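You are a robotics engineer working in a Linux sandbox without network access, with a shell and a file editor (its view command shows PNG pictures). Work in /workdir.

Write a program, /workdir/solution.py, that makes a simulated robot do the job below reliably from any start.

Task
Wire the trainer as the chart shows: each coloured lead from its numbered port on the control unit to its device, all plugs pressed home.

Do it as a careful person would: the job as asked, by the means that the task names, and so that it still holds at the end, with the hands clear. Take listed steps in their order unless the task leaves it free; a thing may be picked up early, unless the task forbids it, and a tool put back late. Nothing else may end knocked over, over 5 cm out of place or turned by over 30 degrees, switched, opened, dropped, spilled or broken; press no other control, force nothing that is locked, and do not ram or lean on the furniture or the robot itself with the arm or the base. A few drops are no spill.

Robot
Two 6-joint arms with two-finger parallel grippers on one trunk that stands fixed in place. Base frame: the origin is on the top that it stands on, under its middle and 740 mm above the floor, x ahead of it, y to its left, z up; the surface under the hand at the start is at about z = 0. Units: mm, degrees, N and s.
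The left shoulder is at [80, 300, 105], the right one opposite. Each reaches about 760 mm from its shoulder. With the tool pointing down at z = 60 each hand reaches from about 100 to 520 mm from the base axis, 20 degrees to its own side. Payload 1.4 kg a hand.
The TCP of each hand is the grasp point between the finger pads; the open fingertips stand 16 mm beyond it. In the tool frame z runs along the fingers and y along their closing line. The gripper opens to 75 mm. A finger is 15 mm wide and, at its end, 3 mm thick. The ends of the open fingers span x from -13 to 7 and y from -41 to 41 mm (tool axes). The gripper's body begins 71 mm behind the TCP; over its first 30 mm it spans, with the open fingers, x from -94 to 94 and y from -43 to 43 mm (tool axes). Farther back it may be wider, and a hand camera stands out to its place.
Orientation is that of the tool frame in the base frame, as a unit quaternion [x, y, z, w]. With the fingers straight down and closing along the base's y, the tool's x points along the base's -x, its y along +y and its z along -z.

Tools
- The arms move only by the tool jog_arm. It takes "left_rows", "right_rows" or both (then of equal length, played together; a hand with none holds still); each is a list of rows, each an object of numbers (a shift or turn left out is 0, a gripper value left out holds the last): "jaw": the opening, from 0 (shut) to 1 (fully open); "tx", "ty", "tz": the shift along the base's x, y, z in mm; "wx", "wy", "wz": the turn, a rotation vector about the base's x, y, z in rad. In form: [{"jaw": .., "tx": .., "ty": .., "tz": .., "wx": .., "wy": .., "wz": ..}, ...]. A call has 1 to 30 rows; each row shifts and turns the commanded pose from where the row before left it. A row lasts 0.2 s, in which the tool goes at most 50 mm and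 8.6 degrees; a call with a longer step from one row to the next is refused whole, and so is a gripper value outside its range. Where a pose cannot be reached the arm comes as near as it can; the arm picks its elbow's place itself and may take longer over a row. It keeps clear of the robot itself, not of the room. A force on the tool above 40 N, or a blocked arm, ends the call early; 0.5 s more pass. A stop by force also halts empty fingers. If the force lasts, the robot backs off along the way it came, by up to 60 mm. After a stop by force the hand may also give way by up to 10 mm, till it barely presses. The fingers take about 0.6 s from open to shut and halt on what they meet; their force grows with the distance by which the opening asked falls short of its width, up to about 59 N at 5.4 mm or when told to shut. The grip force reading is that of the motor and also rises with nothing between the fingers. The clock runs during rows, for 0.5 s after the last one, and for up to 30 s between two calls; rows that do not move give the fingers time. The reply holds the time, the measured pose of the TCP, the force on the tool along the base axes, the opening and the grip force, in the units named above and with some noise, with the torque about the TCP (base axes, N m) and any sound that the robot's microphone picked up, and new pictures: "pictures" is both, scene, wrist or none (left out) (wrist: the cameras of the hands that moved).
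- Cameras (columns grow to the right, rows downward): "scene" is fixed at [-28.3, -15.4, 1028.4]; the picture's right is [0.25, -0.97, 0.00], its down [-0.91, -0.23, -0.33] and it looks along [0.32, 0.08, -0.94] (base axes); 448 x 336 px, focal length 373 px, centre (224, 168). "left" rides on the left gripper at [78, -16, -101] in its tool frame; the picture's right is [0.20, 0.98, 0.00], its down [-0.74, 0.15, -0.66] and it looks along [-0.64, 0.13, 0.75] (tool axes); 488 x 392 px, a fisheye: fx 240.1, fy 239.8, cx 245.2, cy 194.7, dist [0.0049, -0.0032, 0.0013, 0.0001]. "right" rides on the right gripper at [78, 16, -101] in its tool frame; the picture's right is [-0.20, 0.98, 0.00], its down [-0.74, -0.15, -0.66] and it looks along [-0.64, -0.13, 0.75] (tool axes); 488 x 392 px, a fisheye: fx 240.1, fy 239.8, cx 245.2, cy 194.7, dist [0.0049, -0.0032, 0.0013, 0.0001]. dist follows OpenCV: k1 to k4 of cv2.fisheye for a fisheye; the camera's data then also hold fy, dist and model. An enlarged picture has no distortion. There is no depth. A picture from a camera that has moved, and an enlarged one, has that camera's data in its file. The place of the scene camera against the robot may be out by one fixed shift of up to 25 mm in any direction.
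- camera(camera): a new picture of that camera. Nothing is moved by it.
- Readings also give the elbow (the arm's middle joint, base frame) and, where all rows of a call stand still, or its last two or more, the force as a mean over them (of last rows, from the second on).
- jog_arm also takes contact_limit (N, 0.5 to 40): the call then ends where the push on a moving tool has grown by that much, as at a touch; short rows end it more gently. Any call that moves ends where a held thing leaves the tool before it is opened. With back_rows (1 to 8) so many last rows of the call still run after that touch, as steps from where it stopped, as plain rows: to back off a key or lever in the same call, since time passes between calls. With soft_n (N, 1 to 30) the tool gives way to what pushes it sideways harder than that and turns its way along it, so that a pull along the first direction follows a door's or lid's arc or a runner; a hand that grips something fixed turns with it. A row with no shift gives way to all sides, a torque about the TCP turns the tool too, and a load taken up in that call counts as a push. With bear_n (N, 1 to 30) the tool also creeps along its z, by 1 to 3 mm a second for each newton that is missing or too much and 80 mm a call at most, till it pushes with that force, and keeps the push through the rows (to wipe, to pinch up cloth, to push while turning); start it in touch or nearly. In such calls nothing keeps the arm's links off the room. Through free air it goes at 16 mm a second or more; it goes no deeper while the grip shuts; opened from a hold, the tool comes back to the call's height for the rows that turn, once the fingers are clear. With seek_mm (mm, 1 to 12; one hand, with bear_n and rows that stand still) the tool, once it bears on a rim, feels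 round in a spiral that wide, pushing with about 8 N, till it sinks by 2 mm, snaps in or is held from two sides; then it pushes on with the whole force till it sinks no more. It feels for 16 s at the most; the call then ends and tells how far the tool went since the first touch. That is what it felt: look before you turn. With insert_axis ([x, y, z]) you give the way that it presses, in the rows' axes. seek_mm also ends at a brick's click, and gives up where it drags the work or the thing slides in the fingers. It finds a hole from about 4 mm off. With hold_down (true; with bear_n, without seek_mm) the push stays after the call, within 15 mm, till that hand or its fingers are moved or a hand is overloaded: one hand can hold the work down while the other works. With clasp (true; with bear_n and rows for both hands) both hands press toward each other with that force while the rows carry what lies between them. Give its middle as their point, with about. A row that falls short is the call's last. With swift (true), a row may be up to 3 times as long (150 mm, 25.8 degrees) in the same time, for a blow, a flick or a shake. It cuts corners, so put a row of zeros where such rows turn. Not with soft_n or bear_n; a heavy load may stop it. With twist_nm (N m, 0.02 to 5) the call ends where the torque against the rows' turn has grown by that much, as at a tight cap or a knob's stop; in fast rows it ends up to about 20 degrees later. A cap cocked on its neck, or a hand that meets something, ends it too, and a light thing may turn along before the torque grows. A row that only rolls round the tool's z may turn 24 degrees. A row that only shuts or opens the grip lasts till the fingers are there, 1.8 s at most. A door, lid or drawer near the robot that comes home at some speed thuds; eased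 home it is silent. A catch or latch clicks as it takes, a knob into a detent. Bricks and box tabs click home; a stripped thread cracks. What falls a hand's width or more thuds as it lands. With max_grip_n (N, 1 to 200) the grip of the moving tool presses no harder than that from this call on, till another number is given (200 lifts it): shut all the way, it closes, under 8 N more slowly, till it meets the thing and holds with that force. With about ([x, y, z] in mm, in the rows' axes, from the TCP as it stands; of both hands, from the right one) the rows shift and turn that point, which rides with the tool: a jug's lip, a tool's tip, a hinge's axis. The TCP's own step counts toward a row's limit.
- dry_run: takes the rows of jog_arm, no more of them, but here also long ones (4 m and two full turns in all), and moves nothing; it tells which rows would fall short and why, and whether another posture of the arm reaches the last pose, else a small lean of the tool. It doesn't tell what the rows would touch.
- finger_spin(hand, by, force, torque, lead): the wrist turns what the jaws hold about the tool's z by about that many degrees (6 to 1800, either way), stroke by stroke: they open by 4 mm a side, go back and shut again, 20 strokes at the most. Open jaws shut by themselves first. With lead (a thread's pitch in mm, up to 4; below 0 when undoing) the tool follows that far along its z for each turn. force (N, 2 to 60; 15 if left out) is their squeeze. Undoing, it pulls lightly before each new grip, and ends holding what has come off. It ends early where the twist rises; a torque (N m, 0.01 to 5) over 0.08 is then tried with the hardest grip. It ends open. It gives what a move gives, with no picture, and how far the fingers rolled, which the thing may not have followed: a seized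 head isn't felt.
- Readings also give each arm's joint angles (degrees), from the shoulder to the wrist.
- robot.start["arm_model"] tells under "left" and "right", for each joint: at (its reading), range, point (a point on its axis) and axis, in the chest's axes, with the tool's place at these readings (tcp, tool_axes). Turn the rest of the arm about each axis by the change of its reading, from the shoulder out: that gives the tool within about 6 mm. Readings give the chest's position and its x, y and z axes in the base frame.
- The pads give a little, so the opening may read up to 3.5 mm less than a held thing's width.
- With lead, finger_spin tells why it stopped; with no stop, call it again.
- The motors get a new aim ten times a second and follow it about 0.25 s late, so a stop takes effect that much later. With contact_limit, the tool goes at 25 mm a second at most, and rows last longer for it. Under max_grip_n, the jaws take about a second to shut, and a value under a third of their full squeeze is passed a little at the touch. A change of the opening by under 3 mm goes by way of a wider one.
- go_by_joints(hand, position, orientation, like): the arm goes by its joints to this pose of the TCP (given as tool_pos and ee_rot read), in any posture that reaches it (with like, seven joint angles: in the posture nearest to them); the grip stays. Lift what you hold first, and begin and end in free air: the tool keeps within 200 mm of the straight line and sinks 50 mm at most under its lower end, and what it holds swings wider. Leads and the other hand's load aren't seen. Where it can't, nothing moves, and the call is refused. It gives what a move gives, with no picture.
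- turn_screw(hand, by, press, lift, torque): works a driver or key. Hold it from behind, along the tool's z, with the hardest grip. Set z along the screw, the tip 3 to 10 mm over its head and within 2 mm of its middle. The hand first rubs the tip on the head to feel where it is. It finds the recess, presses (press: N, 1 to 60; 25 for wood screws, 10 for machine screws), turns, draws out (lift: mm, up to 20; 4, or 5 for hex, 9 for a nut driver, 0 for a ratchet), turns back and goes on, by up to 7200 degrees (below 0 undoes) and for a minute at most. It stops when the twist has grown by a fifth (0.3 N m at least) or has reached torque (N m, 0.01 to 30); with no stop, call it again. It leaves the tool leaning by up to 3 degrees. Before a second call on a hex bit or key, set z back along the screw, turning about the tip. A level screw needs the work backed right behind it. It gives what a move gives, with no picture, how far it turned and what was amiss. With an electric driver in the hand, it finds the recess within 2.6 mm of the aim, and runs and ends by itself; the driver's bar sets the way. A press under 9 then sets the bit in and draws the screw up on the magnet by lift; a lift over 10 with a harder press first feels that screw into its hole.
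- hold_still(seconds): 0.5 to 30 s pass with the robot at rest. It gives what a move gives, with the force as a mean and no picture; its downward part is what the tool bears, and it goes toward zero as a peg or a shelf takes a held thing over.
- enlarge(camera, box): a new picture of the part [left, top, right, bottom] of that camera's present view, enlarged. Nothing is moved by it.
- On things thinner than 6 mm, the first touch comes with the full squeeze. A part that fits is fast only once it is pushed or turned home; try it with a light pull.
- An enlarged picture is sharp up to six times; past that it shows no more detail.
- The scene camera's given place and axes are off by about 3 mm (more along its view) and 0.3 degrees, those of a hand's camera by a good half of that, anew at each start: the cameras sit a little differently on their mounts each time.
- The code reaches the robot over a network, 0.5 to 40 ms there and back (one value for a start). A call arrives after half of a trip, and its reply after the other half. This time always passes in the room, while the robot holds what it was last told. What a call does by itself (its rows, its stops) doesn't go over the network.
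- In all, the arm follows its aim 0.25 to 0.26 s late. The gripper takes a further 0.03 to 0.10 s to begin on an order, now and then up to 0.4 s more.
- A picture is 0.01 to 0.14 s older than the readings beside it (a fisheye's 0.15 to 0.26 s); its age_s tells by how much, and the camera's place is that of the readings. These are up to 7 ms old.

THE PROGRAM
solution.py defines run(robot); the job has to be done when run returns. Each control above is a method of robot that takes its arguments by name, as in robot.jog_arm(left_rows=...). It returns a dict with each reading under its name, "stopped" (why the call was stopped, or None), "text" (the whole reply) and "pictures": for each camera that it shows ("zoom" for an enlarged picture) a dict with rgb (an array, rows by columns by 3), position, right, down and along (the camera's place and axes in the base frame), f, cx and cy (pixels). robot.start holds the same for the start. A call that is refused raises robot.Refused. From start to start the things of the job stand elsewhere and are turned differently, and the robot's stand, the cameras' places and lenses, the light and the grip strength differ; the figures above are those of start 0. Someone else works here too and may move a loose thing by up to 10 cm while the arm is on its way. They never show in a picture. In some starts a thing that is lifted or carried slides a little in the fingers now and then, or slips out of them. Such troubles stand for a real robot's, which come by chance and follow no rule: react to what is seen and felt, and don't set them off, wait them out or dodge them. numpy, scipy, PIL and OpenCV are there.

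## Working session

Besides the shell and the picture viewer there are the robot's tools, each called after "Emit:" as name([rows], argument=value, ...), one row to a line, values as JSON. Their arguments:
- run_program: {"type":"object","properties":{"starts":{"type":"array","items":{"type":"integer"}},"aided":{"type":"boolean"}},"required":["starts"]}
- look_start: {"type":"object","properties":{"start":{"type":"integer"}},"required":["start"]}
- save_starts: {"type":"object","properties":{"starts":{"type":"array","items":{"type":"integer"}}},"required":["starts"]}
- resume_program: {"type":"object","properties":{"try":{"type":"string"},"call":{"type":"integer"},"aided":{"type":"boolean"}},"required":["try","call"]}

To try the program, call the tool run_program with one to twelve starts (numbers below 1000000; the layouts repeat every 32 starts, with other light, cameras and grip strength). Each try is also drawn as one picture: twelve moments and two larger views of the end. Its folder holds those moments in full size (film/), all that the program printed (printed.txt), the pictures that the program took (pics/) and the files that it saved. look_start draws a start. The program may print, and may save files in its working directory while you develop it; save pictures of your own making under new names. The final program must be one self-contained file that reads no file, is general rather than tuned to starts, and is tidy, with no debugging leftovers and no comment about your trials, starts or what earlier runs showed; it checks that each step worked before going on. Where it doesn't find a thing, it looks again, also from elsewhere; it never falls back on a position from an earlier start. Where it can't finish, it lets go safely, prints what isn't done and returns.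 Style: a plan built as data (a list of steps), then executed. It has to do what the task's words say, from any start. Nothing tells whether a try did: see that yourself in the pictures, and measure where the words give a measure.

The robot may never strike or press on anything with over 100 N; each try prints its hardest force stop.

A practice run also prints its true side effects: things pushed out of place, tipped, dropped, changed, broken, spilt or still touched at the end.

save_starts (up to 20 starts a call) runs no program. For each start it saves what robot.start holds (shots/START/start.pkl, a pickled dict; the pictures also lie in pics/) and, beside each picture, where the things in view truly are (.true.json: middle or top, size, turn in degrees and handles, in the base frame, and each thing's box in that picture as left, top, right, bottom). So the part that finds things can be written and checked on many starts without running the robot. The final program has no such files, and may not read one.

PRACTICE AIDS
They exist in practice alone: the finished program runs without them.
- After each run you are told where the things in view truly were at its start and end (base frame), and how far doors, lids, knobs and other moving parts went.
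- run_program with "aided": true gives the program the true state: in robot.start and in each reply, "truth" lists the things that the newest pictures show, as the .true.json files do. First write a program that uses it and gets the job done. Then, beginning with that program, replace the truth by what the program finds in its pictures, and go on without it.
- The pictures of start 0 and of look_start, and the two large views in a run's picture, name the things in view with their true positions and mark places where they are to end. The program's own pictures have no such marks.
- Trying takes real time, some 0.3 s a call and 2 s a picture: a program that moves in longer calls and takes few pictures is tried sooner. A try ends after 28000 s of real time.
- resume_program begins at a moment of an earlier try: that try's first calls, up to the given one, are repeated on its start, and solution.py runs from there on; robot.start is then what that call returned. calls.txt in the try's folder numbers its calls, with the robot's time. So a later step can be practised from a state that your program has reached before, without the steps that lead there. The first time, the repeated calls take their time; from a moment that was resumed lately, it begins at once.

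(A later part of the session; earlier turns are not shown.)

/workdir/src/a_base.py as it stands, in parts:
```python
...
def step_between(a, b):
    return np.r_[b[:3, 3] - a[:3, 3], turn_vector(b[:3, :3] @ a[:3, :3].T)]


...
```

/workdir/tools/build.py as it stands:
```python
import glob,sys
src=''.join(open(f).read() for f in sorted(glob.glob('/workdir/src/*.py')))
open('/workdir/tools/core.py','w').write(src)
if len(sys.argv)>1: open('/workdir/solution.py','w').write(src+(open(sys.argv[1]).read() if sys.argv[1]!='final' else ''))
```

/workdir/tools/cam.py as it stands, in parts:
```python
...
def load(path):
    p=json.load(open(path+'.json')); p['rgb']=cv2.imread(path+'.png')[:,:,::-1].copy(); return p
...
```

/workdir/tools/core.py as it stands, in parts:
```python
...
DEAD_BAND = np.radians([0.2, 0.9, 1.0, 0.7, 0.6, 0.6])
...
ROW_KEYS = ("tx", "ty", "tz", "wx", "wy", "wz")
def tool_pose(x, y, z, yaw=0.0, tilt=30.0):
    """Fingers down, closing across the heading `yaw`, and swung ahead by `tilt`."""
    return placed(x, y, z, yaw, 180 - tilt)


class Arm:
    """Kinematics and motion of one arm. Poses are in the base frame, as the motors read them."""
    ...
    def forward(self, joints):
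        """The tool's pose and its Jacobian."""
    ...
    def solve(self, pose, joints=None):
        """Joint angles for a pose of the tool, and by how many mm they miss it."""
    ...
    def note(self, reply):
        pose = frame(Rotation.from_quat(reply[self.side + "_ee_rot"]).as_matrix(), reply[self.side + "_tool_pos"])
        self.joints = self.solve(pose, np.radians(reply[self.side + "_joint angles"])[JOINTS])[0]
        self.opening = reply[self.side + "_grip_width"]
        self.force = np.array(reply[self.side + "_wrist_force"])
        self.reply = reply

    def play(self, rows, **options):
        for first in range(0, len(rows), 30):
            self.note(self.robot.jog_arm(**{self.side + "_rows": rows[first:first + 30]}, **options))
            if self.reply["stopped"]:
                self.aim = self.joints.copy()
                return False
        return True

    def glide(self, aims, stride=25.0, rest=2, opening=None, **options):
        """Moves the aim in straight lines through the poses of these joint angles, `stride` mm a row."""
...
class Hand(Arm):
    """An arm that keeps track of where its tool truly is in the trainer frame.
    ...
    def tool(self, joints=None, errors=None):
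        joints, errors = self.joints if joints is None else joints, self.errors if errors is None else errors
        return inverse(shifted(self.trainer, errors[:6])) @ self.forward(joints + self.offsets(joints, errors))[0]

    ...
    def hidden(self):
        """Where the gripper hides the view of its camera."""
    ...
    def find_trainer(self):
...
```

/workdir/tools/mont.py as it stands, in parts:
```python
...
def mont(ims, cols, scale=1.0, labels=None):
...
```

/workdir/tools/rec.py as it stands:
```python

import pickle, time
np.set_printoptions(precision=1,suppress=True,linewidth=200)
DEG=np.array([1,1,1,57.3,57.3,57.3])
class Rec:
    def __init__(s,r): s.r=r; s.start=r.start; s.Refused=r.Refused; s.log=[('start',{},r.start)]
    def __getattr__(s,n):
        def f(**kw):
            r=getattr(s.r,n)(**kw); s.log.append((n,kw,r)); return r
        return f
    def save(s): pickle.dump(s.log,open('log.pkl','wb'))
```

View /workdir/start0/pics/000_scene.png

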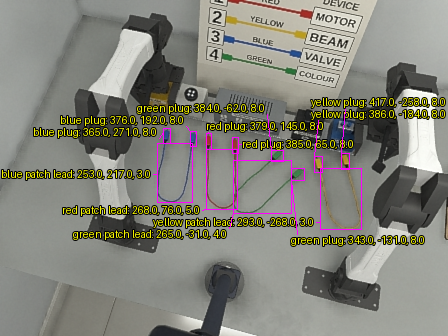

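```bash
cd /workdir; cat runs/007_start0/printed.txt | head -40; ls runs/007_start0 runs/007_start0/pics | head -30; cat shots/0/pics/000_scene.true.json | head -80; cat tools/mont.py
```

```text
True [451.3  23.9   0. ] -1.5083085149882831
l [-103.5  288.3   48.9] [5.7 1.  2.3 0.9 0.6] True 163 0.82 [10.4 -8.6 -0.4 -1.3  0.  -0.3] [-0.1 -0.1 -0.9 -0.9 -0.5 -0.5  0.4  0.7  0.6  0.7  0.6  0.6]
l [-129.5   98.5   81.7] [1.5 0.9 1.5 0.7 0.7] True 388 0.9 [ 1.8  3.1 -0.7  0.7  0.   0.1] [ 0.1 -0.1 -1.4 -0.9 -0.4 -0.5  0.3  0.8  0.8  0.7  0.6  0.6]
l [-98.6 -44.   78.2] [3.5 1.8 2.3 1.7 1.8] True 369 0.9 [ 1.5  0.8  0.8 -0.   0.   0.1] [-0.1 -0.3 -0.7 -0.8 -0.6 -0.5 -0.1  0.9  0.3  1.   0.5  0.7]
l [-127.1  230.    56.6] [3.5 1.5 4.8 1.2 1.4] True 332 0.95 [-0.2 -2.7 -0.6 -0.  -0.1 -0. ] [ 0.1 -0.5 -1.1 -0.5 -0.3 -0.2  0.1  0.5  0.8  0.7  0.8  0.9]
l [-152.6   91.2   51.8] [1.3 1.4 0.7 2.2 0.7] True 272 0.92 [-0.6  0.7 -0.9  0.1  0.4 -0.2] [-0.3 -0.8 -1.  -0.8 -0.5 -0.5 -0.3  0.5  0.9  0.6  0.2  0.5]
l [-72.5  47.1  65.3] [2.9 0.7 1.7 1.4 1. ] True 232 0.88 [ 1.2 -1.4  0.7 -0.4 -0.1  0.1] [-0.3 -0.8 -0.9 -0.7 -1.  -0.6 -0.1  0.9  0.8  0.6  0.8  0.7]
l [-45. 207.  68.] [2.  1.4 0.9 0.9 1.1] True 319 0.86 [-1.6 -0.1 -0.1  0.2  0.2  0.1] [-0.4 -1.2 -0.8 -0.7 -0.7 -0.8  0.   0.9  0.6  0.5  0.3  0.7]
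l [-149.1  295.3   66.8] [6.9 5.3 2.  1.9 1.3] True 298 0.57 [ 4.9  2.8 -1.  -0.  -0.2 -0.5] [ 0.3 -0.4 -1.1 -0.7 -0.3 -0.3  0.3  0.7  1.1  0.6  0.5  0.8]
l [-88.9 225.7  71.4] [1.9 1.7 1.4 3.5 1. ] True 328 0.91 [-4.5 -0.7  1.7 -0.1 -0.1  0.4] [-0.1 -0.2 -1.1 -0.5 -0.7 -0.2  0.1  0.5  0.7  0.9  0.4  0.6]
l [-164.9  136.4   64. ] [2.9 0.9 1.  1.5 1.5] True 331 0.91 [ 2.   3.  -0.1  0.1 -0.2  0.2] [ 0.2 -0.4 -1.3 -0.7 -0.2  0.3  0.3  0.8  0.6  0.8  0.5  0.8]
l [-86.6 253.1  70.5] [3.2 1.4 1.4 0.6 0.5] True 304 0.93 [-1.  -3.5 -0.6 -0.1 -0.  -0.3] [ 0.1 -1.1 -0.6 -0.9 -0.1  0.3  0.3  0.3  0.8  0.8  0.4  0.9]
l [-60.8 129.5  66.5] [4.9 1.2 1.3 1.  0.9] True 265 0.9 [ 0.5  0.7 -1.1  0.   0.3  0.2] [ 0.1 -0.8 -1.3 -0.4 -0.1  0.3  0.6  1.   0.4  0.9  0.7  1. ]
l [-150.8  241.2   74.8] [4.8 1.7 1.6 1.1 2.1] True 358 0.96 [-0.6 -0.4  1.   0.  -0.3  0. ] [ 0.1 -0.3 -1.4 -0.7 -0.1 -0.3  0.4  0.4  0.6  0.7  0.7  0.9]
l [-145.1  235.    51.2] [0.5 3.1 1.5 1.1 0.8] True 310 0.88 [ 0.8  1.7 -0.4  0.1 -0.   0.2] [-0.1 -0.7 -0.9 -0.7 -0.4 -0.8  0.6  0.5  0.7  0.7  0.8  1.1]
l [-58.8 256.2  84.1] [6.8 1.8 0.5 1.8 0.8] True 310 0.87 [-0.4 -1.7 -0.3 -0.   0.  -0.2] [ 0.3 -0.9 -0.9  0.5 -0.3 -0.2  0.4  0.7  0.7  0.7  0.6  0.8]
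l [-134.4  -51.3   73. ] [2.7 3.2 1.  1.1 0.8] True 349 0.89 [ 1.3  0.5 -1.1  0.5  0.4  0.1] [ 0.3 -1.1 -0.3 -0.9 -0.5 -0.2  0.4  0.9  0.9  0.3  0.6  0.9]
[-25.4  13.2  -7.4] [-0.2  1.3  0.8  0.6  1.2 -0.8  3.  -0.3  1.7  0.  -0.2 -1.4 -0.6 -0.8  0. ]
True [449.3  56.3   0. ] -2.459933090980682
r [ -61.4 -127.8   52.3] [4.2 2.3 2.7 2.1 2.3] True 401 0.93 [ 4.8 -1.7  3.  -0.3 -0.1 -0.1] [-0.3 -0.9 -1.1  0.  -0.5 -0.6  0.1  0.9  0.5  0.7  0.7  0.6]
r [ -65.3 -373.2   49.2] [3.5 0.9 1.  1.4 0.1] True 146 0.93 [-0.5  2.8 -1.3  0.4  0.   0.1] [-0.  -0.6 -1.  -1.2 -0.2 -0.6  0.2  0.9  0.7  0.5  0.4  0.6]
r [ -53.7 -178.5   70.3] [2.6 1.4 1.8 2.8 2.9] True 377 0.9 [ 0.1 -0.1  0.8 -0.2 -0.   0.1] [-0.1 -0.7 -1.7 -0.6 -0.3 -0.6 -0.1  1.4  0.2  0.7  0.4  0.7]
r [ -82.5 -357.2   81.7] [3.1 2.  1.8 1.7 2.1] True 455 0.95 [ 0.2 -1.2 -0.4 -0.  -0.2 -0.3] [ 0.1 -0.3 -1.5 -0.6 -0.5 -0.3  0.2  0.9  0.5  0.3  0.3  0.5]
r [ -84.2 -114.7   78.9] [4.5 1.9 1.3 6.9 1.4] True 389 0.95 [-2.8  1.5 -1.7 -0.2  0.3  0.4] [-0.4 -0.6 -1.9 -0.4 -0.5 -0.4 -0.1  1.5 -0.3  1.1  0.7  0.4]
r [-61.9 -48.9  81.6] [2.7 1.4 1.1 2.6 2. ] True 431 0.91 [ 1.6 -1.7 -1.  -0.1 -0.  -0.4] [-0.3 -0.6 -1.6 -0.2 -0.6 -0.9  0.2  1.9 -0.2  0.8  0.8  0.7]
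r [-121.2 -140.3   75.2] [4.2 4.  1.2 1.6 1.6] True 452 0.96 [ 0.4  0.5  2.5  0.1 -0.2  0.3] [-0.4 -0.5 -1.4 -0.7 -0.6 -0.8 -0.2  1.3  0.3  0.4  0.8  0.5]
r [-118.5  -28.4   54.6] [2.  1.2 0.7 1.3 1. ] True 341 0.95 [-1.   0.5 -2.1 -0.1  0.2  0. ] [-0.2 -0.8 -1.5 -0.7 -0.3 -0.7  0.2  1.3  0.4  0.8  0.5  0.4]
r [-156.2 -254.3   60.3] [5.3 4.1 3.  1.9 0.9] True 418 0.95 [ 0.3 -0.2  0.5  0.1 -0.3 -0. ] [-0.1 -0.2 -1.  -1.3 -0.4 -0.6  0.1  1.1  0.7 -0.   0.5  0.5]
r [ -85.  -181.6   83.6] [6.1 2.1 0.7 2.9 1.8] True 462 0.94 [ 0.6 -0.9  0.5 -0.   0.  -0.2] [-0.1 -0.1 -1.5  0.  -0.4 -0.6  0.2  1.2  0.3  0.4  0.5  0.5]
r [ -64.7 -149.4   68.1] [3.3 1.2 2.4 0.5 0.7] True 452 0.93 [-0.4  1.  -0.4 -0.1 -0.   0.3] [ 0.  -0.1 -1.1 -0.1 -0.4 -0.6  0.1  1.3  0.2  0.4  0.7  0.6]
r [ -40.5 -113.9   54.3] [2.7 0.6 0.7 0.7 2.5] True 225 0.85 [ 0.2 -1.1  0.5  0.2  0.1 -0.2] [ 0.2 -0.  -1.4 -0.2 -0.4 -0.6  0.3  1.5  0.   0.6  0.6  0.8]
r [-136.5 -301.    75.5] [7.1 3.2 0.8 0.8 2. ] True 304 0.95 [ 0.4 -0.5  0.  -0.1  0.  -0.3] [-0.  -0.  -1.2 -0.9 -0.2 -0.3  0.4  1.1  0.7  0.2  0.6  0.7]
r [-121.1 -177.9   73.9] [2.1 3.2 0.4 0.6 0.4] True 412 0.97 [-1.2  1.3  0.1 -0.1  0.1  0.3] [ 0.1 -0.8 -1.  -0.9 -0.2 -0.3  0.1  1.   0.8  0.2  0.6  0.7]
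r [ -93.8 -328.6   76.9] [1.2 2.5 1.  1.6 1.6] True 273 0.93 [ 0.1  0.1  0.3  0.2 -0.1  0. ] [-0.4 -0.6 -1.  -1.  -0.2 -0.6  0.   0.8  0.7  0.5  0.2  0.7]
r [-111.7 -158.7   47.3] [1.1 0.9 0.4 0.9 0.5] True 249 0.96 [ 0.6 -1.2 -0.8 -0.2  0.1 -0.2] [-0.4 -0.6 -1.2 -0.6 -0.2 -0.6  0.3  0.9  0.5  0.6  0.7  0.6]
[ -9.1 -21.2  -5.9] [-0.1  0.7  1.6 -0.5 -0.2  1.1  1.   2.  -2.6  0.  -0.3 -0.1 -0.3 -0.6  0. ]
runs/007_start0:
calls.txt
dq.pkl
film
film.png
pics
printed.txt
solution.py

runs/007_start0/pics:
000_left.json
000_left.png
000_right.json
000_right.png
000_scene.json
000_scene.png
002_left.json
002_left.png
003_left.json
003_left.png
005_zoom.json
005_zoom.png
006_zoom.json
006_zoom.png
013_left.json
013_left.png
015_zoom.json
015_zoom.png
023_left.json
023_left.png
{"time_s": 0.0, "things": [{"name": "red patch lead", "centre": [268.0, 76.0, 5.0], "corners": [[201.0, 87.0, 5.0], [210.0, 29.0, 8.0], [363.0, 60.0, 8.0], [357.0, 139.0, 8.0]], "top_z": 9.0, "box": [206, 149, 237, 209]}, {"name": "red plug", "centre": [379.0, 145.0, 8.0], "size": [15.0, 15.0, 50.0], "yaw": -76.0, "tilt": 90, "foot_top_z": [0.0, 15.0], "box": [206, 133, 211, 149]}, {"name": "red plug", "centre": [385.0, 65.0, 8.0], "size": [15.0, 15.0, 50.0], "yaw": -76.0, "tilt": 90, "foot_top_z": [0.0, 15.0], "box": [232, 137, 238, 153]}, {"name": "yellow patch lead", "centre": [293.0, -268.0, 3.0], "corners": [[225.0, -267.0, 2.0], [239.0, -322.0, 2.0], [396.0, -267.0, 8.0], [366.0, -193.0, 8.0]], "top_z": 8.0, "box": [320, 168, 361, 229]}, {"name": "yellow plug", "centre": [386.0, -184.0, 8.0], "size": [15.0, 15.0, 50.0], "yaw": -67.0, "tilt": 90, "foot_top_z": [0.0, 15.0], "box": [314, 156, 322, 172]}, {"name": "yellow plug", "centre": [417.0, -258.0, 8.0], "size": [15.0, 15.0, 50.0], "yaw": -66.0, "tilt":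 90, "foot_top_z": [0.0, 15.0], "box": [341, 153, 349, 169]}, {"name": "blue patch lead", "centre": [253.0, 217.0, 3.0], "corners": [[181.0, 235.0, 2.0], [184.0, 183.0, 2.0], [353.0, 189.0, 8.0], [343.0, 268.0, 8.0]], "top_z": 8.0, "box": [157, 143, 192, 202]}, {"name": "blue plug", "centre": [365.0, 271.0, 8.0], "size": [15.0, 15.0, 50.0], "yaw": -83.0, "tilt": 90, "foot_top_z": [0.0, 15.0], "box": [163, 128, 170, 143]}, {"name": "blue plug", "centre": [376.0, 192.0, 8.0], "size": [15.0, 15.0, 50.0], "yaw": -83.0, "tilt": 90, "foot_top_z": [0.0, 15.0], "box": [190, 131, 196, 146]}, {"name": "green patch lead", "centre": [265.0, -31.0, 4.0], "corners": [[194.0, -7.0, 2.0], [324.0, -117.0, 8.0], [365.0, -50.0, 8.0], [221.0, 29.0, 5.0]], "top_z": 8.0, "box": [233, 160, 291, 213]}, {"name": "green plug", "centre": [384.0, -62.0, 8.0], "size": [15.0, 15.0, 50.0], "yaw": -123.0, "tilt": 90, "foot_top_z": [0.0, 15.0], "box": [271, 150, 283, 161]}, {"name": "green plug", "centre": [343.0, -131.0, 8.0], "size": [15.0, 15.0, 50.0], "yaw": -126.0, "tilt": 90, "foot_top_z": [0.0, 15.0], "box": [291, 168, 304, 180]}, {"name": "yellow block", "centre": [405.0, -465.0, 13.0], "size": [25.0, 25.0, 25.0], "yaw": -69.0, "tilt": 0, "foot_top_z": [0.0, 25.0]}, {"name": "red block", "centre": [305.0, -475.0, 13.0], "size": [25.0, 25.0, 25.0], "yaw": -99.0, "tilt": 0, "foot_top_z": [0.0, 25.0]}, {"name": "upper arm link", "centre": [392.0, -627.0, 162.0], "moves": "turns", "axis": [0.5, -0.87, 0.0], "pivot": [391.0, -625.0, 100.0], "now": 0.0, "shut_open": [0.0, 90.0]}, {"name": "arm turret", "centre": [392.0, -627.0, 61.0], "moves": "turns", "axis": [0.0, 0.0, 1.0], "pivot": [391.0, -625.0, 40.0], "now": -0.0, "shut_open": [-30.0, 90.0]}]}import sys, cv2, numpy as np
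def mont(ims, cols, scale=1.0, labels=None):
    ims=[cv2.resize(i,None,fx=scale,fy=scale,interpolation=cv2.INTER_CUBIC if scale>1 else cv2.INTER_AREA) for i in ims]
    h=max(i.shape[0] for i in ims); w=max(i.shape[1] for i in ims)
    rows=(len(ims)+cols-1)//cols
    o=np.zeros((rows*h,cols*w,3),np.uint8)
    for k,i in enumerate(ims):
        if i.ndim==2: i=cv2.cvtColor(i,cv2.COLOR_GRAY2BGR)
        r,c=divmod(k,cols); o[r*h:r*h+i.shape[0],c*w:c*w+i.shape[1]]=i
        if labels: cv2.putText(o,str(labels[k]),(c*w+4,r*h+16),0,0.5,(0,0,255),1,cv2.LINE_AA)
    return o
if __name__=='__main__':
    out,cols,scale=sys.argv[1],int(sys.argv[2]),float(sys.argv[3])
    fs=sys.argv[4:]
    cv2.imwrite(out,mont([cv2.imread(f) for f in fs],cols,scale,[f.split('/')[-1][:-4] if 'shots' not in f else f.split('/')[1] for f in fs]))
```

```bash
cd /workdir; cat > tools/lay.py <<'E'
import json,numpy as np,cv2
from mont import mont
ims=[]
for s in range(32):
    t=json.load(open(f'/workdir/shots/{s}/pics/000_scene.true.json'))['things']
    im=cv2.imread(f'/workdir/shots/{s}/pics/000_scene.png')
    ims.append(im[70:260,90:420])
cv2.imwrite('/workdir/view/lay0.png',mont(ims[:16],4,1.3,list(range(16))))
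cv2.imwrite('/workdir/view/lay1.png',mont(ims[16:],4,1.3,list(range(16,32))))
E
cd tools; python3 lay.py; cd ..; python3 - <<'E'
import json,glob
for s in range(32):
    P={}
    for f in glob.glob(f'/workdir/shots/{s}/pics/*.true.json'):
        for t in json.load(open(f))['things']:
            if t['name'].endswith('plug'): P[(t['name'][0],*map(int,t['centre']))]=int(t['yaw']+90)
    print(s,' '.join(f"{k[0]}({k[1]},{k[2]},{v})" for k,v in sorted(P.items(),key=lambda e:-e[0][2])))
E
```

```text
0 b(365,271,7) b(376,192,7) r(379,145,14) r(385,65,14) g(384,-62,-33) g(343,-131,-36) y(386,-184,23) y(417,-258,24)
1 b(337,250,6) b(345,171,6) r(306,13,18) g(410,-45,-18) r(339,-56,21) g(385,-121,-19) y(356,-278,-17) y(333,-355,-17)
2 b(450,319,3) b(455,239,3) r(397,152,-7) r(388,73,-7) g(437,19,2) g(440,-61,2) y(422,-118,-10) y(408,-197,-10)
3 b(318,353,-18) b(293,277,-18) r(415,177,-14) r(396,99,-14) g(361,24,7) g(371,-56,7) y(378,-175,-13) y(359,-253,-13)
4 b(302,170,-3) r(401,139,6) b(299,92,-6) r(409,59,6) g(304,-45,26) g(339,-116,26) y(382,-248,-38) y(333,-311,-38)
5 b(347,153,17) b(336,68,14) r(392,27,-10) r(376,-51,-13) g(404,-149,19) g(433,-224,17) y(388,-334,-37) y(338,-397,-41)
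6 b(349,399,13) b(366,321,13) r(427,169,12) r(443,91,12) g(371,74,-1) g(370,-6,-1) y(355,-132,10) y(368,-210,10)
7 b(303,278,25) b(336,205,25) r(409,166,5) r(415,86,5) g(392,-20,7) g(402,-99,7) y(351,-191,-4) y(346,-270,-4)
8 b(372,158,23) b(403,84,23) r(397,-37,-3) r(392,-117,-3) g(400,-190,-8) g(389,-270,-8) y(386,-345,3) y(390,-425,3)
9 b(333,363,-25) b(300,290,-25) r(361,165,8) r(372,85,8) y(276,-1,-21) g(383,-1,3) y(247,-75,-21) g(388,-80,4)
10 b(327,236,-29) b(289,166,-29) r(316,83,13) r(290,14,12) g(341,-38,-2) g(337,-105,-3) y(412,-183,-27) y(376,-254,-27)
11 b(373,240,-28) b(335,169,-28) r(388,92,12) r(404,13,12) g(379,-50,-9) g(366,-129,-9) y(389,-244,-5) y(382,-324,-5)
12 b(312,301,-6) b(304,222,-6) r(295,70,16) r(317,-7,16) g(330,-70,29) g(370,-139,27) y(317,-190,-8) y(300,-268,-10)
13 b(356,244,-27) b(320,172,-27) r(401,135,-26) r(366,63,-26) g(312,12,7) g(321,-67,7) y(288,-175,25) y(322,-248,25)
14 b(359,229,-21) b(331,154,-21) r(285,76,36) r(332,11,36) g(385,-100,-5) g(378,-179,-5) y(398,-221,-2) y(396,-301,-2)
15 b(375,202,-18) b(350,126,-18) r(462,47,-2) r(460,-33,-2) g(401,-110,22) g(432,-184,22) y(441,-382,14) y(461,-459,14)
16 b(264,181,12) r(368,132,30) b(280,102,12) r(407,62,30) g(385,-40,3) g(389,-120,3) y(283,-191,-35) y(237,-256,-35)
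17 b(353,261,38) b(402,198,38) r(329,147,19) r(355,71,19) g(403,-43,-14) g(384,-120,-14) y(364,-198,30) y(404,-268,30)
18 b(309,276,0) b(309,196,0) r(386,42,8) g(367,-2,9) r(398,-37,8) g(375,-79,-4) y(384,-120,-11) y(370,-199,-10)
19 b(285,225,31) b(326,156,31) r(397,75,-20) r(371,0,-23) g(356,-64,-5) g(349,-144,-5) y(398,-290,6) y(406,-370,6)
20 b(384,349,-34) b(339,282,-34) r(362,143,3) r(367,63,3) g(440,-34,-15) g(419,-111,-15) y(379,-158,20) y(406,-233,20)
21 b(331,232,-30) b(291,163,-30) r(305,70,9) r(317,-9,9) g(374,-92,-13) g(356,-170,-13) y(352,-219,32) y(394,-287,32)
22 b(371,442,24) b(404,369,24) r(340,210,-25) r(307,137,-25) y(276,1,12) g(415,-34,0) y(291,-78,12) g(415,-114,0)
23 b(385,254,-12) b(369,175,-12) r(314,-53,-3) g(398,-86,-16) r(311,-133,-8) g(377,-163,-16) y(322,-227,-38) y(274,-290,-37)
24 b(348,304,29) b(387,234,28) r(336,130,-22) g(411,69,-35) r(312,54,-20) g(365,3,-35) y(392,-177,-19) y(366,-252,-19)
25 b(300,354,9) b(312,275,9) r(333,187,35) r(380,122,34) g(395,31,-20) g(352,-39,-15) y(314,-177,-13) y(296,-255,-13)
26 b(353,192,-37) b(305,128,-37) r(345,73,21) r(374,-1,21) g(320,-93,1) g(322,-173,1) y(409,-255,-37) y(361,-319,-37)
27 b(345,275,-2) b(343,195,-2) r(318,106,-4) g(402,78,0) r(313,26,-4) g(401,-2,0) y(253,-170,34) y(297,-236,34)
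28 b(377,311,-34) b(333,244,-34) r(400,178,19) r(425,103,19) g(383,4,15) g(404,-73,15) y(405,-132,2) y(408,-212,2)
29 b(376,233,-12) b(360,154,-12) r(343,14,7) r(354,-65,7) g(414,-119,-13) g(395,-197,-13) y(354,-283,31) y(395,-351,31)
30 b(378,235,-20) b(350,160,-20) r(325,84,-27) r(288,11,-23) g(366,-12,-30) g(331,-84,-29) y(309,-221,11) y(324,-299,11)
31 b(366,226,-16) r(440,209,19) b(344,149,-16) r(466,133,19) g(429,43,-15) g(409,-34,-15) y(368,-145,39) y(419,-207,39)
```

View /workdir/view/lay0.png

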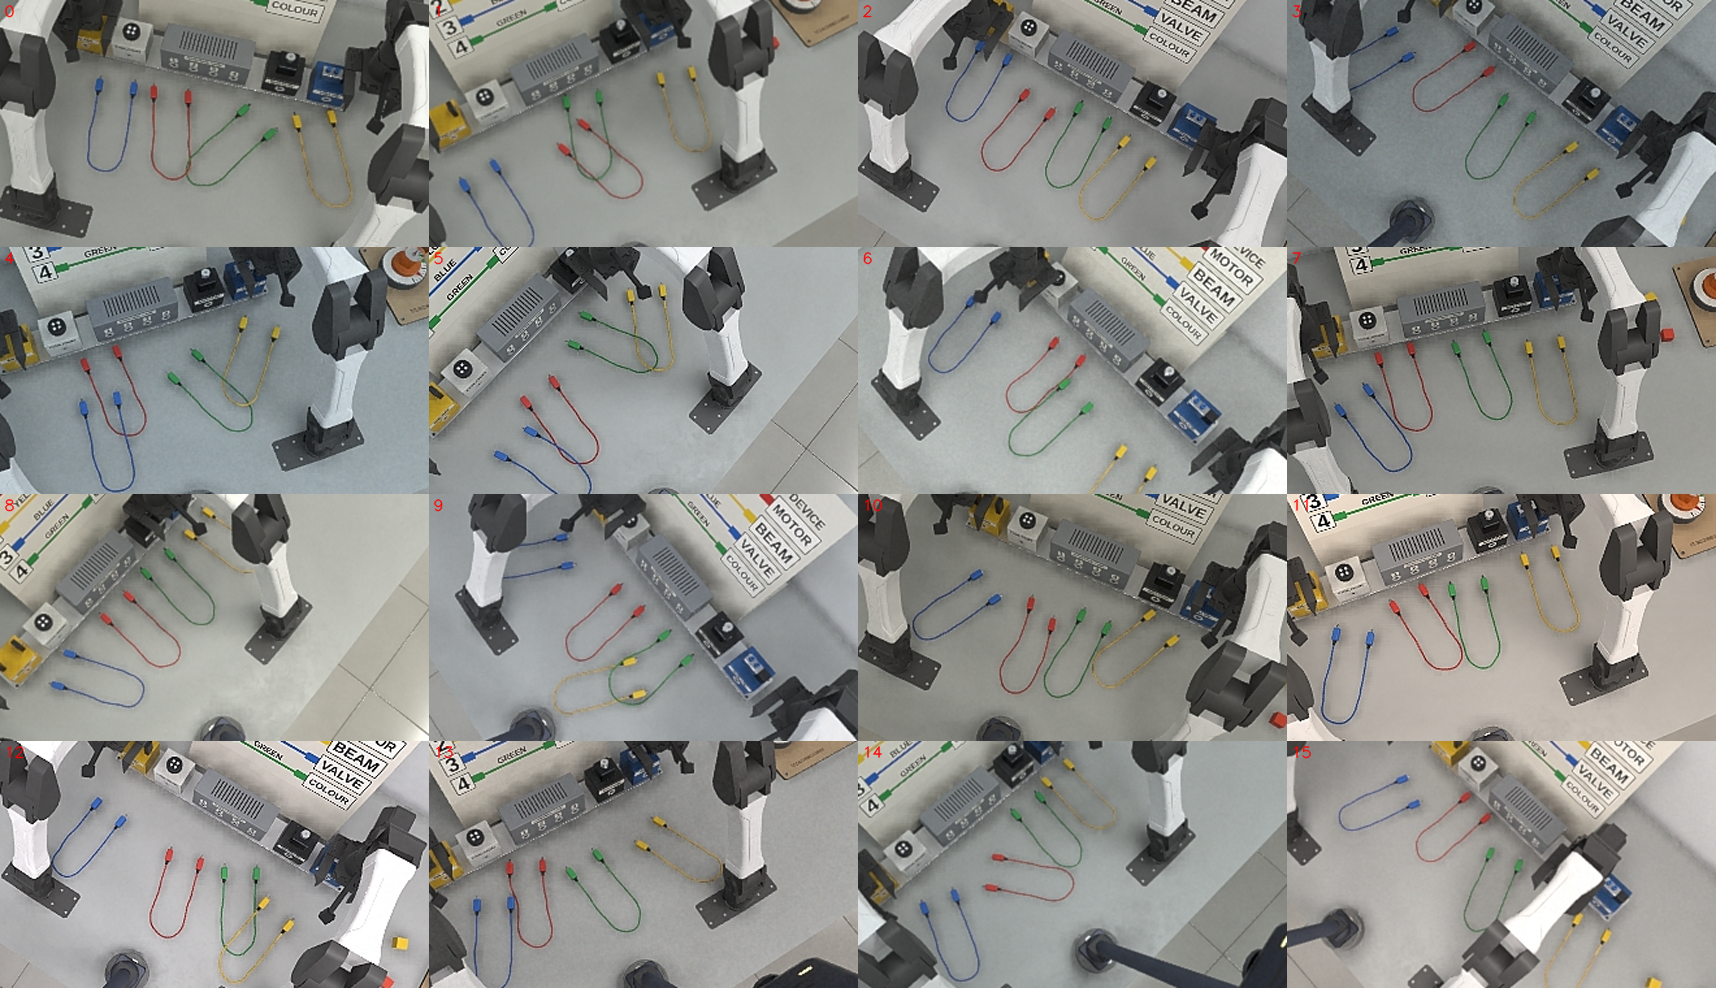

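```bash
cd /workdir; cat tools/rec.py > tools/x.py; cat >> tools/x.py <<'E'
def run(robot):
    D=[]
    a=Arm(robot,'left')
    a.glide([a.solve(tool_pose(400,120,70,0,30))[0]],rest=4,opening=20)
    D.append((-1,a.aim.copy(),a.joints.copy(),a.force,a.reply['time_s']))
    for j in range(6):
        st=0.08 if j==0 else 0.2
        for s in [1]*12+[-1]*18+[1]*12:
            q=a.aim.copy(); q[j]+=np.radians(st*s)
            a.glide([q],rest=1)
            D.append((j,a.aim.copy(),a.joints.copy(),a.force,a.reply['time_s']))
    for k in range(8):
        a.note(robot.hold_still(seconds=2.0)); D.append((6,a.aim.copy(),a.joints.copy(),a.force,a.reply['time_s']))
    pickle.dump(D,open('h.pkl','wb'))
E
python3 tools/build.py tools/x.py
```

```text
(no output)
```

Emit:
run_program(starts=[0])

```text
start 0: the program ran to its end; ended at 256 s after 261 calls; force stops 0; side effects: none; picture: runs/008_start0/film.png
truly, at the start (base frame, mm): red patch lead middle [268.0, 76.0, 5.0]; red plug middle [379.0, 145.0, 8.0], turned -76.0 degrees; red plug middle [385.0, 65.0, 8.0], turned -76.0 degrees; yellow patch lead middle [293.0, -268.0, 3.0]; yellow plug middle [386.0, -184.0, 8.0], turned -67.0 degrees; yellow plug middle [417.0, -258.0, 8.0], turned -66.0 degrees; blue patch lead middle [253.0, 217.0, 3.0]; blue plug middle [365.0, 271.0, 8.0], turned -83.0 degrees; blue plug middle [376.0, 192.0, 8.0], turned -83.0 degrees; green patch lead middle [265.0, -31.0, 4.0]; green plug middle [384.0, -62.0, 8.0], turned -123.0 degrees; green plug middle [343.0, -131.0, 8.0], turned -126.0 degrees; yellow block middle [405.0, -465.0, 13.0], turned -69.0 degrees; red block middle [305.0, -475.0, 13.0], turned -99.0 degrees; upper arm link middle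 [392.0, -627.0, 162.0], turned to 0.0 degrees (shut 0.0, open 90.0); arm turret middle [392.0, -627.0, 61.0], turned to -0.0 degrees (shut -30.0, open 90.0)
truly, at the end (base frame, mm): red patch lead middle [268.0, 76.0, 5.0]; red plug middle [379.0, 145.0, 8.0], turned -76.0 degrees; red plug middle [385.0, 65.0, 8.0], turned -76.0 degrees; yellow patch lead middle [293.0, -268.0, 3.0]; yellow plug middle [386.0, -184.0, 8.0], turned -67.0 degrees; yellow plug middle [417.0, -258.0, 8.0], turned -66.0 degrees; blue patch lead middle [253.0, 217.0, 3.0]; blue plug middle [365.0, 271.0, 8.0], turned -83.0 degrees; blue plug middle [376.0, 192.0, 8.0], turned -83.0 degrees; green patch lead middle [265.0, -31.0, 4.0]; green plug middle [384.0, -62.0, 8.0], turned -123.0 degrees; green plug middle [343.0, -131.0, 8.0], turned -126.0 degrees; yellow block middle [405.0, -465.0, 13.0], turned -69.0 degrees; red block middle [305.0, -475.0, 13.0], turned -99.0 degrees; wiring chart middle [635.0, 16.0, 188.0], turned -91.0 degrees; upper arm link middle [392.0, -627.0, 162.0], turned to 0.0 degrees (shut 0.0, open 90.0)
truly, parts that move: upper arm link turns from 0 (shut) to 90 (open) degrees: 0 at the start, 0 to 0 on the way, 0 at the end; arm turret turns from -30 (shut) to 90 (open) degrees: -0 at the start, -0 to -0 on the way, -0 at the end
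```

```bash
cd /workdir; python3 - <<'E'
import pickle,numpy as np
np.set_printoptions(precision=2,suppress=True,linewidth=200)
D=pickle.load(open('runs/008_start0/h.pkl','rb'))
J=np.array([d[0] for d in D]);A=np.degrees([d[1] for d in D]);Q=np.degrees([d[2] for d in D])
try:
    import matplotlib; matplotlib.use('Agg'); import matplotlib.pyplot as P
    f,ax=P.subplots(6,1,figsize=(14,12))
    for j in range(6):
        ax[j].plot(A[:,j]-A[0,j],'.-'); ax[j].plot(Q[:,j]-A[0,j],'.-'); ax[j].grid()
    P.tight_layout();P.savefig('view/h.png')
except Exception as e:
    print(e)
    for j in range(6):
        print(j); print(A[J==j,j]-A[0,j]); print(Q[J==j,j]-A[0,j]); print('others',(Q[J==j].max(0)-Q[J==j].min(0)))
    print(Q[J==6]-A[0])
E
```

```text
No module named 'matplotlib'
0
[ 0.08  0.16  0.24  0.32  0.4   0.48  0.56  0.64  0.72  0.8   0.88  0.96  0.88  0.8   0.72  0.64  0.56  0.48  0.4   0.32  0.24  0.16  0.08  0.   -0.08 -0.16 -0.24 -0.32 -0.4  -0.48 -0.4  -0.32 -0.24
 -0.16 -0.08  0.    0.08  0.16  0.24  0.32  0.4   0.48]
[-0.2  -0.16 -0.13 -0.13  0.14  0.14  0.17  0.17  0.42  0.46  0.59  0.6   0.62  0.65  0.55  0.5   0.56  0.53  0.37  0.42  0.41  0.35  0.29  0.28  0.19  0.21  0.19 -0.   -0.08 -0.18 -0.19 -0.18 -0.19
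 -0.18 -0.11 -0.04  0.06  0.06  0.09  0.14  0.15  0.18]
others [0.85 0.26 0.28 0.19 0.34 0.52]
1
[ 0.2  0.4  0.6  0.8  1.   1.2  1.4  1.6  1.8  2.   2.2  2.4  2.2  2.   1.8  1.6  1.4  1.2  1.   0.8  0.6  0.4  0.2  0.  -0.2 -0.4 -0.6 -0.8 -1.  -1.2 -1.  -0.8 -0.6 -0.4 -0.2  0.   0.2  0.4  0.6
  0.8  1.   1.2]
[0.82 0.82 0.8  0.78 0.84 0.86 0.83 0.89 0.9  0.89 1.04 1.23 1.23 1.21 1.21 1.22 1.25 1.27 1.12 1.11 1.1  1.13 1.11 1.12 1.12 0.77 0.77 0.77 0.26 0.26 0.26 0.26 0.26 0.26 0.28 0.3  0.3  0.29 0.43
 0.43 0.41 0.42]
others [0.25 1.01 0.33 0.61 0.29 0.19]
2
[ 0.2  0.4  0.6  0.8  1.   1.2  1.4  1.6  1.8  2.   2.2  2.4  2.2  2.   1.8  1.6  1.4  1.2  1.   0.8  0.6  0.4  0.2  0.  -0.2 -0.4 -0.6 -0.8 -1.  -1.2 -1.  -0.8 -0.6 -0.4 -0.2  0.   0.2  0.4  0.6
  0.8  1.   1.2]
[-0.09 -0.04  0.23  0.39  0.48  0.75  0.93  1.25  1.55  1.54  2.09  2.08  2.07  2.14  2.13  2.09  2.08  2.01  1.99  1.91  1.47  1.39  1.38  0.78  0.68  0.44  0.22  0.06  0.01 -0.2  -0.24 -0.24 -0.22
 -0.22 -0.21 -0.25 -0.25 -0.01  0.12  0.14  0.72  0.76]
others [0.19 0.26 2.39 0.38 0.31 0.27]
3
[ 0.2  0.4  0.6  0.8  1.   1.2  1.4  1.6  1.8  2.   2.2  2.4  2.2  2.   1.8  1.6  1.4  1.2  1.   0.8  0.6  0.4  0.2  0.  -0.2 -0.4 -0.6 -0.8 -1.  -1.2 -1.  -0.8 -0.6 -0.4 -0.2  0.   0.2  0.4  0.6
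  0.8  1.   1.2]
[ 0.   -0.03  0.03  0.03  0.43  0.4   0.38  0.64  0.64  0.96  1.39  1.37  1.37  1.37  1.37  1.36  1.5   1.48  1.46  1.31  1.35  1.35  1.23  1.23  0.62  0.63  0.14  0.14 -0.22 -0.72 -0.68 -0.71 -0.72
 -0.71 -0.63 -0.57 -0.57 -0.36 -0.36  0.28  0.28  0.27]
others [0.25 0.27 0.43 2.22 0.27 0.2 ]
4
[ 0.2  0.4  0.6  0.8  1.   1.2  1.4  1.6  1.8  2.   2.2  2.4  2.2  2.   1.8  1.6  1.4  1.2  1.   0.8  0.6  0.4  0.2  0.  -0.2 -0.4 -0.6 -0.8 -1.  -1.2 -1.  -0.8 -0.6 -0.4 -0.2  0.   0.2  0.4  0.6
  0.8  1.   1.2]
[-0.32 -0.07 -0.1  -0.1   0.05  0.13  0.95  0.95  1.05  1.04  1.45  1.64  1.64  1.76  1.68  1.68  1.77  1.46  1.47  1.46  1.2   1.19  1.07  0.82  0.72  0.55  0.44  0.29 -0.08 -0.44 -0.53 -0.74 -0.54
 -0.6  -0.6  -0.47 -0.48 -0.31 -0.33  0.27  0.34  0.48]
others [0.31 0.19 0.26 0.74 2.51 0.21]
5
[ 0.2  0.4  0.6  0.8  1.   1.2  1.4  1.6  1.8  2.   2.2  2.4  2.2  2.   1.8  1.6  1.4  1.2  1.   0.8  0.6  0.4  0.2  0.  -0.2 -0.4 -0.6 -0.8 -1.  -1.2 -1.  -0.8 -0.6 -0.4 -0.2  0.   0.2  0.4  0.6
  0.8  1.   1.2]
[-0.01 -0.05  0.21  0.2   0.42  0.42  0.66  0.9   1.1   1.63  1.59  1.99  2.11  2.09  1.97  1.96  1.96  1.84  1.68  1.7   1.16  1.13  1.13  0.58  0.35  0.34  0.11 -0.06 -0.39 -0.5  -0.59 -0.59 -0.49
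 -0.48 -0.44 -0.44 -0.54  0.13  0.08  0.38  0.38  0.77]
others [0.27 0.19 0.25 0.3  0.57 2.7 ]
[[0.53 1.05 1.16 0.95 0.92 0.77]
 [0.53 1.05 1.16 0.95 0.92 0.77]
 [0.54 1.03 1.18 0.95 0.92 0.78]
 [0.54 1.04 1.19 0.93 0.92 0.78]
 [0.54 1.04 1.19 0.93 0.92 0.78]
 [0.52 1.03 1.21 0.92 0.92 0.77]
 [0.52 1.03 1.22 0.9  0.92 0.77]
 [0.53 1.01 1.24 0.9  0.92 0.78]]
```

```bash
cd /workdir; python3 - <<'E'
import pickle,numpy as np,sys
sys.path.insert(0,'tools')
from core import *
np.set_printoptions(precision=2,suppress=True,linewidth=200)
D=pickle.load(open('runs/008_start0/h.pkl','rb'))
class R: start=pickle.load(open('shots/0/start.pkl','rb'))
a=Arm(R,'left')
X=[];Y=[]
for j,A,Q,F,t in D:
    Jm=a.forward(Q)[1].copy(); Jm[:3]/=1000
    M=np.linalg.inv(Jm).T[:3]*(A-Q)
    X.append(np.c_[M,np.eye(3)]);Y.append(F)
X=np.vstack(X);Y=np.concatenate(Y)
k=np.linalg.lstsq(X,Y,rcond=None)[0]; print(k,(X@k-Y).reshape(-1,3).std(0),Y.reshape(-1,3).std(0))
print(np.sqrt(np.diag(np.linalg.inv(X.T@X)))*(X@k-Y).std())
print(np.array([d[3] for d in D[-8:]]))
print(np.degrees(D[0][2]))
print(a.forward(D[0][2])[1])
E
```

```text
[ -8.08  -8.92 -10.46   2.1    1.19  -0.73   0.03   0.02   0.01] [0.58 0.51 0.54] [0.72 0.6  0.57]
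[5.34 0.89 1.3  1.12 5.37 2.83 0.04 0.05 0.03]
[[-0.7  0.7 -0.2]
 [ 0.2  0.6  0.3]
 [ 0.6  0.1 -0.6]
 [-0.7  0.  -0.5]
 [ 0.8 -0.1 -0.5]
 [ 0.4 -0.3  0.1]
 [ 0.7  0.1  1.1]
 [-0.2 -0.4 -0.3]]
[ 31.15  11.63 106.94  36.37 104.24  27.03]
[[-179.9   -34.15 -255.45 -200.3    78.15   -0.6 ]
 [-339.2    20.64  154.41  121.07  146.89  -43.94]
 [  -0.   -363.35 -310.09  -66.24   19.46   -0.23]
 [   0.      0.52    0.52    0.52    0.78   -0.48]
 [   0.      0.86    0.86    0.86   -0.47    0.  ]
 [  -1.      0.     -0.     -0.      0.42    0.88]]
```

```bash
cd /workdir; cat tools/rec.py > tools/x.py; cat >> tools/x.py <<'E'
np.set_printoptions(precision=2)
def run(robot):
    a=Arm(robot,'left')
    rng=np.random.default_rng(0)
    q0=a.solve(tool_pose(400,120,70,0,30))[0]
    a.glide([q0],rest=4,opening=20)
    print('first',np.degrees(a.joints-q0))
    for k in range(6):
        a.play([{'tx':0.0}]*(1 if k<3 else 10)); print('still',np.degrees(a.joints-q0))
    def dither(q,amps,hold):
        rows=[]
        for i,m in enumerate(list(amps)+[0]):
            aim=q+DEAD_BAND*m*(-1)**i
            st=step_between(a.forward(a.aim)[0],a.forward(aim)[0]); a.aim=aim
            rows+=[dict(zip(ROW_KEYS,st.tolist()))]+[{'tx':0.0}]*hold
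        a.play(rows)
    for name,amps,hold in (('A',np.linspace(2,.6,14),1),('B',np.linspace(3,.6,28),0),('C',np.linspace(1.6,.8,9),2),('D',np.linspace(2,.6,10),0)):
        E=[];P=[]
        for k in range(8):
            q=q0+np.radians(rng.uniform(-1.5,1.5,6))
            dither(q,amps,hold); E.append(np.degrees(a.joints-q)); P.append(step_between(a.forward(q)[0],a.forward(a.joints)[0])[:3])
        print(name,np.mean(E,0),np.std(E,0),np.mean(P,0),np.std(P,0))
E
python3 tools/build.py tools/x.py
```

```text
(no output)
```

Emit:
run_program(starts=[0])

```text
start 0: the program crashed; ended at 13 s after 8 calls; force stops 0; side effects: none; picture: runs/009_start0/film.png
truly, at the start (base frame, mm): red patch lead middle [268.0, 76.0, 5.0]; red plug middle [379.0, 145.0, 8.0], turned -76.0 degrees; red plug middle [385.0, 65.0, 8.0], turned -76.0 degrees; yellow patch lead middle [293.0, -268.0, 3.0]; yellow plug middle [386.0, -184.0, 8.0], turned -67.0 degrees; yellow plug middle [417.0, -258.0, 8.0], turned -66.0 degrees; blue patch lead middle [253.0, 217.0, 3.0]; blue plug middle [365.0, 271.0, 8.0], turned -83.0 degrees; blue plug middle [376.0, 192.0, 8.0], turned -83.0 degrees; green patch lead middle [265.0, -31.0, 4.0]; green plug middle [384.0, -62.0, 8.0], turned -123.0 degrees; green plug middle [343.0, -131.0, 8.0], turned -126.0 degrees; yellow block middle [405.0, -465.0, 13.0], turned -69.0 degrees; red block middle [305.0, -475.0, 13.0], turned -99.0 degrees; upper arm link middle [392.0, -627.0, 162.0], turned to 0.0 degrees (shut 0.0, open 90.0); arm turret middle [392.0, -627.0, 61.0], turned to -0.0 degrees (shut -30.0, open 90.0)
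truly, at the end (base frame, mm): red patch lead middle [268.0, 76.0, 5.0]; red plug middle [379.0, 145.0, 8.0], turned -76.0 degrees; red plug middle [385.0, 65.0, 8.0], turned -76.0 degrees; yellow patch lead middle [293.0, -268.0, 3.0]; yellow plug middle [386.0, -184.0, 8.0], turned -67.0 degrees; yellow plug middle [417.0, -258.0, 8.0], turned -66.0 degrees; blue patch lead middle [253.0, 217.0, 3.0]; blue plug middle [365.0, 271.0, 8.0], turned -83.0 degrees; blue plug middle [376.0, 192.0, 8.0], turned -83.0 degrees; green patch lead middle [265.0, -31.0, 4.0]; green plug middle [384.0, -62.0, 8.0], turned -123.0 degrees; green plug middle [343.0, -131.0, 8.0], turned -126.0 degrees; yellow block middle [405.0, -465.0, 13.0], turned -69.0 degrees; red block middle [305.0, -475.0, 13.0], turned -99.0 degrees; wiring chart middle [635.0, 16.0, 188.0], turned -91.0 degrees; upper arm link middle [392.0, -627.0, 162.0], turned to 0.0 degrees (shut 0.0, open 90.0)
truly, parts that move: upper arm link turns from 0 (shut) to 90 (open) degrees: 0 at the start, 0 to 0 on the way, 0 at the end; arm turret turns from -30 (shut) to 90 (open) degrees: -0 at the start, -0 to -0 on the way, -0 at the end
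first [-0.29  1.14 -0.8   0.87 -1.01 -0.72]
still [-0.28  1.13 -0.78  0.89 -0.98 -0.6 ]
still [-0.3   1.11 -0.76  0.88 -0.99 -0.62]
still [-0.3   1.11 -0.76  0.88 -0.99 -0.62]
still [-0.3   1.07 -0.69  0.85 -0.98 -0.61]
still [-0.3   1.04 -0.65  0.84 -0.99 -0.62]
still [-0.29  1.03 -0.62  0.82 -0.98 -0.61]
Traceback (most recent call last):
  File "solution.py", line 556, in run
    dither(q,amps,hold); E.append(np.degrees(a.joints-q)); P.append(step_between(a.forward(q)[0],a.forward(a.joints)[0])[:3])
    ~~~~~~^^^^^^^^^^^^^
  File "solution.py", line 551, in dither
    a.play(rows)
    ~~~~~~^^^^^^
  File "solution.py", line 325, in play
    self.note(self.robot.jog_arm(**{self.side + "_rows": rows[first:first + 30]}, **options))
              ~~~~~~~~~~~~~~~~~~^^^^^^^^^^^^^^^^^^^^^^^^^^^^^^^^^^^^^^^^^^^^^^^^^^^^^^^^^^^^
Refused: row 3 steps farther than a row can; nothing moved
```

```bash
cd /workdir; sed -i 's/aim=q+DEAD_BAND\*m/aim=q+DEAD_BAND*np.array([1,1,-1,1,1,1])*m/' tools/x.py; python3 tools/build.py tools/x.py
```

```text
(no output)
```

Emit:
run_program(starts=[0])

```text
start 0: the program ran to its end; ended at 190 s after 39 calls; force stops 0; side effects: none; picture: runs/010_start0/film.png
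truly, at the start (base frame, mm): red patch lead middle [268.0, 76.0, 5.0]; red plug middle [379.0, 145.0, 8.0], turned -76.0 degrees; red plug middle [385.0, 65.0, 8.0], turned -76.0 degrees; yellow patch lead middle [293.0, -268.0, 3.0]; yellow plug middle [386.0, -184.0, 8.0], turned -67.0 degrees; yellow plug middle [417.0, -258.0, 8.0], turned -66.0 degrees; blue patch lead middle [253.0, 217.0, 3.0]; blue plug middle [365.0, 271.0, 8.0], turned -83.0 degrees; blue plug middle [376.0, 192.0, 8.0], turned -83.0 degrees; green patch lead middle [265.0, -31.0, 4.0]; green plug middle [384.0, -62.0, 8.0], turned -123.0 degrees; green plug middle [343.0, -131.0, 8.0], turned -126.0 degrees; yellow block middle [405.0, -465.0, 13.0], turned -69.0 degrees; red block middle [305.0, -475.0, 13.0], turned -99.0 degrees; upper arm link middle [392.0, -627.0, 162.0], turned to 0.0 degrees (shut 0.0, open 90.0); arm turret middle [392.0, -627.0, 61.0], turned to -0.0 degrees (shut -30.0, open 90.0)
truly, at the end (base frame, mm): red patch lead middle [268.0, 76.0, 5.0]; red plug middle [379.0, 145.0, 8.0], turned -76.0 degrees; red plug middle [385.0, 65.0, 8.0], turned -76.0 degrees; yellow patch lead middle [293.0, -268.0, 3.0]; yellow plug middle [386.0, -184.0, 8.0], turned -67.0 degrees; yellow plug middle [417.0, -258.0, 8.0], turned -66.0 degrees; blue patch lead middle [253.0, 217.0, 3.0]; blue plug middle [365.0, 271.0, 8.0], turned -83.0 degrees; blue plug middle [376.0, 192.0, 8.0], turned -83.0 degrees; green patch lead middle [265.0, -31.0, 4.0]; green plug middle [384.0, -62.0, 8.0], turned -123.0 degrees; green plug middle [343.0, -131.0, 8.0], turned -126.0 degrees; yellow block middle [405.0, -465.0, 13.0], turned -69.0 degrees; red block middle [305.0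, -475.0, 13.0], turned -99.0 degrees; wiring chart middle [635.0, 16.0, 188.0], turned -91.0 degrees; upper arm link middle [392.0, -627.0, 162.0], turned to 0.0 degrees (shut 0.0, open 90.0)
truly, parts that move: upper arm link turns from 0 (shut) to 90 (open) degrees: 0 at the start, 0 to 0 on the way, 0 at the end; arm turret turns from -30 (shut) to 90 (open) degrees: -0 at the start, -0 to -0 on the way, -0 at the end
first [-0.23  1.05 -0.56  0.68 -0.86 -0.82]
still [-0.23  1.05 -0.56  0.68 -0.86 -0.82]
still [-0.22  1.04 -0.53  0.66 -0.85 -0.81]
still [-0.22  1.04 -0.53  0.66 -0.85 -0.81]
still [-0.23  1.01 -0.49  0.65 -0.86 -0.82]
still [-0.22  0.99 -0.47  0.65 -0.85 -0.81]
still [-0.23  0.97 -0.42  0.62 -0.86 -0.82]
A [-0.01  0.14  0.14  0.07 -0.02 -0.05] [0.09 0.09 0.22 0.13 0.07 0.11] [-0.92  0.58 -1.79] [0.61 0.67 1.1 ]
B [ 0.04  0.09  0.44 -0.2   0.09 -0.03] [0.13 0.15 0.11 0.12 0.1  0.08] [-1.34  0.8  -2.7 ] [0.31 0.87 1.29]
C [ 0.17 -0.02  0.36  0.    0.04  0.03] [0.15 0.12 0.17 0.16 0.16 0.1 ] [-2.03  0.07 -1.78] [0.57 0.87 1.11]
D [ 0.16 -0.1   0.35  0.05  0.17  0.07] [0.17 0.59 0.14 0.29 0.19 0.32] [-1.91  0.44 -1.34] [1.13 0.97 3.8 ]
```

```bash
cd /workdir
cat tools/rec.py > tools/x.py; cat >> tools/x.py <<'E'
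def run(robot):
    D=[]
    H={h:Hand(robot,h) for h in('left','right')}
    for h,sg in(('left',1),('right',-1)):
        a=H[h]; a.glide([a.solve(tool_pose(270,150*sg,220,0,20))[0]],rest=4,opening=40)
        ok=a.find_trainer(); print(h,ok,a.trainer[:3,3],a.debug[4],round(a.debug[5],2))
        D.append((h,a.reply,a.tool()@a.mount,a.hidden(),a.trainer,a.errors))
        a.glide([a.solve(tool_pose(300,330*sg,150))[0]])
    pickle.dump(D,open('sv.pkl','wb'))
E
python3 tools/build.py tools/x.py
```

```text
(no output)
```

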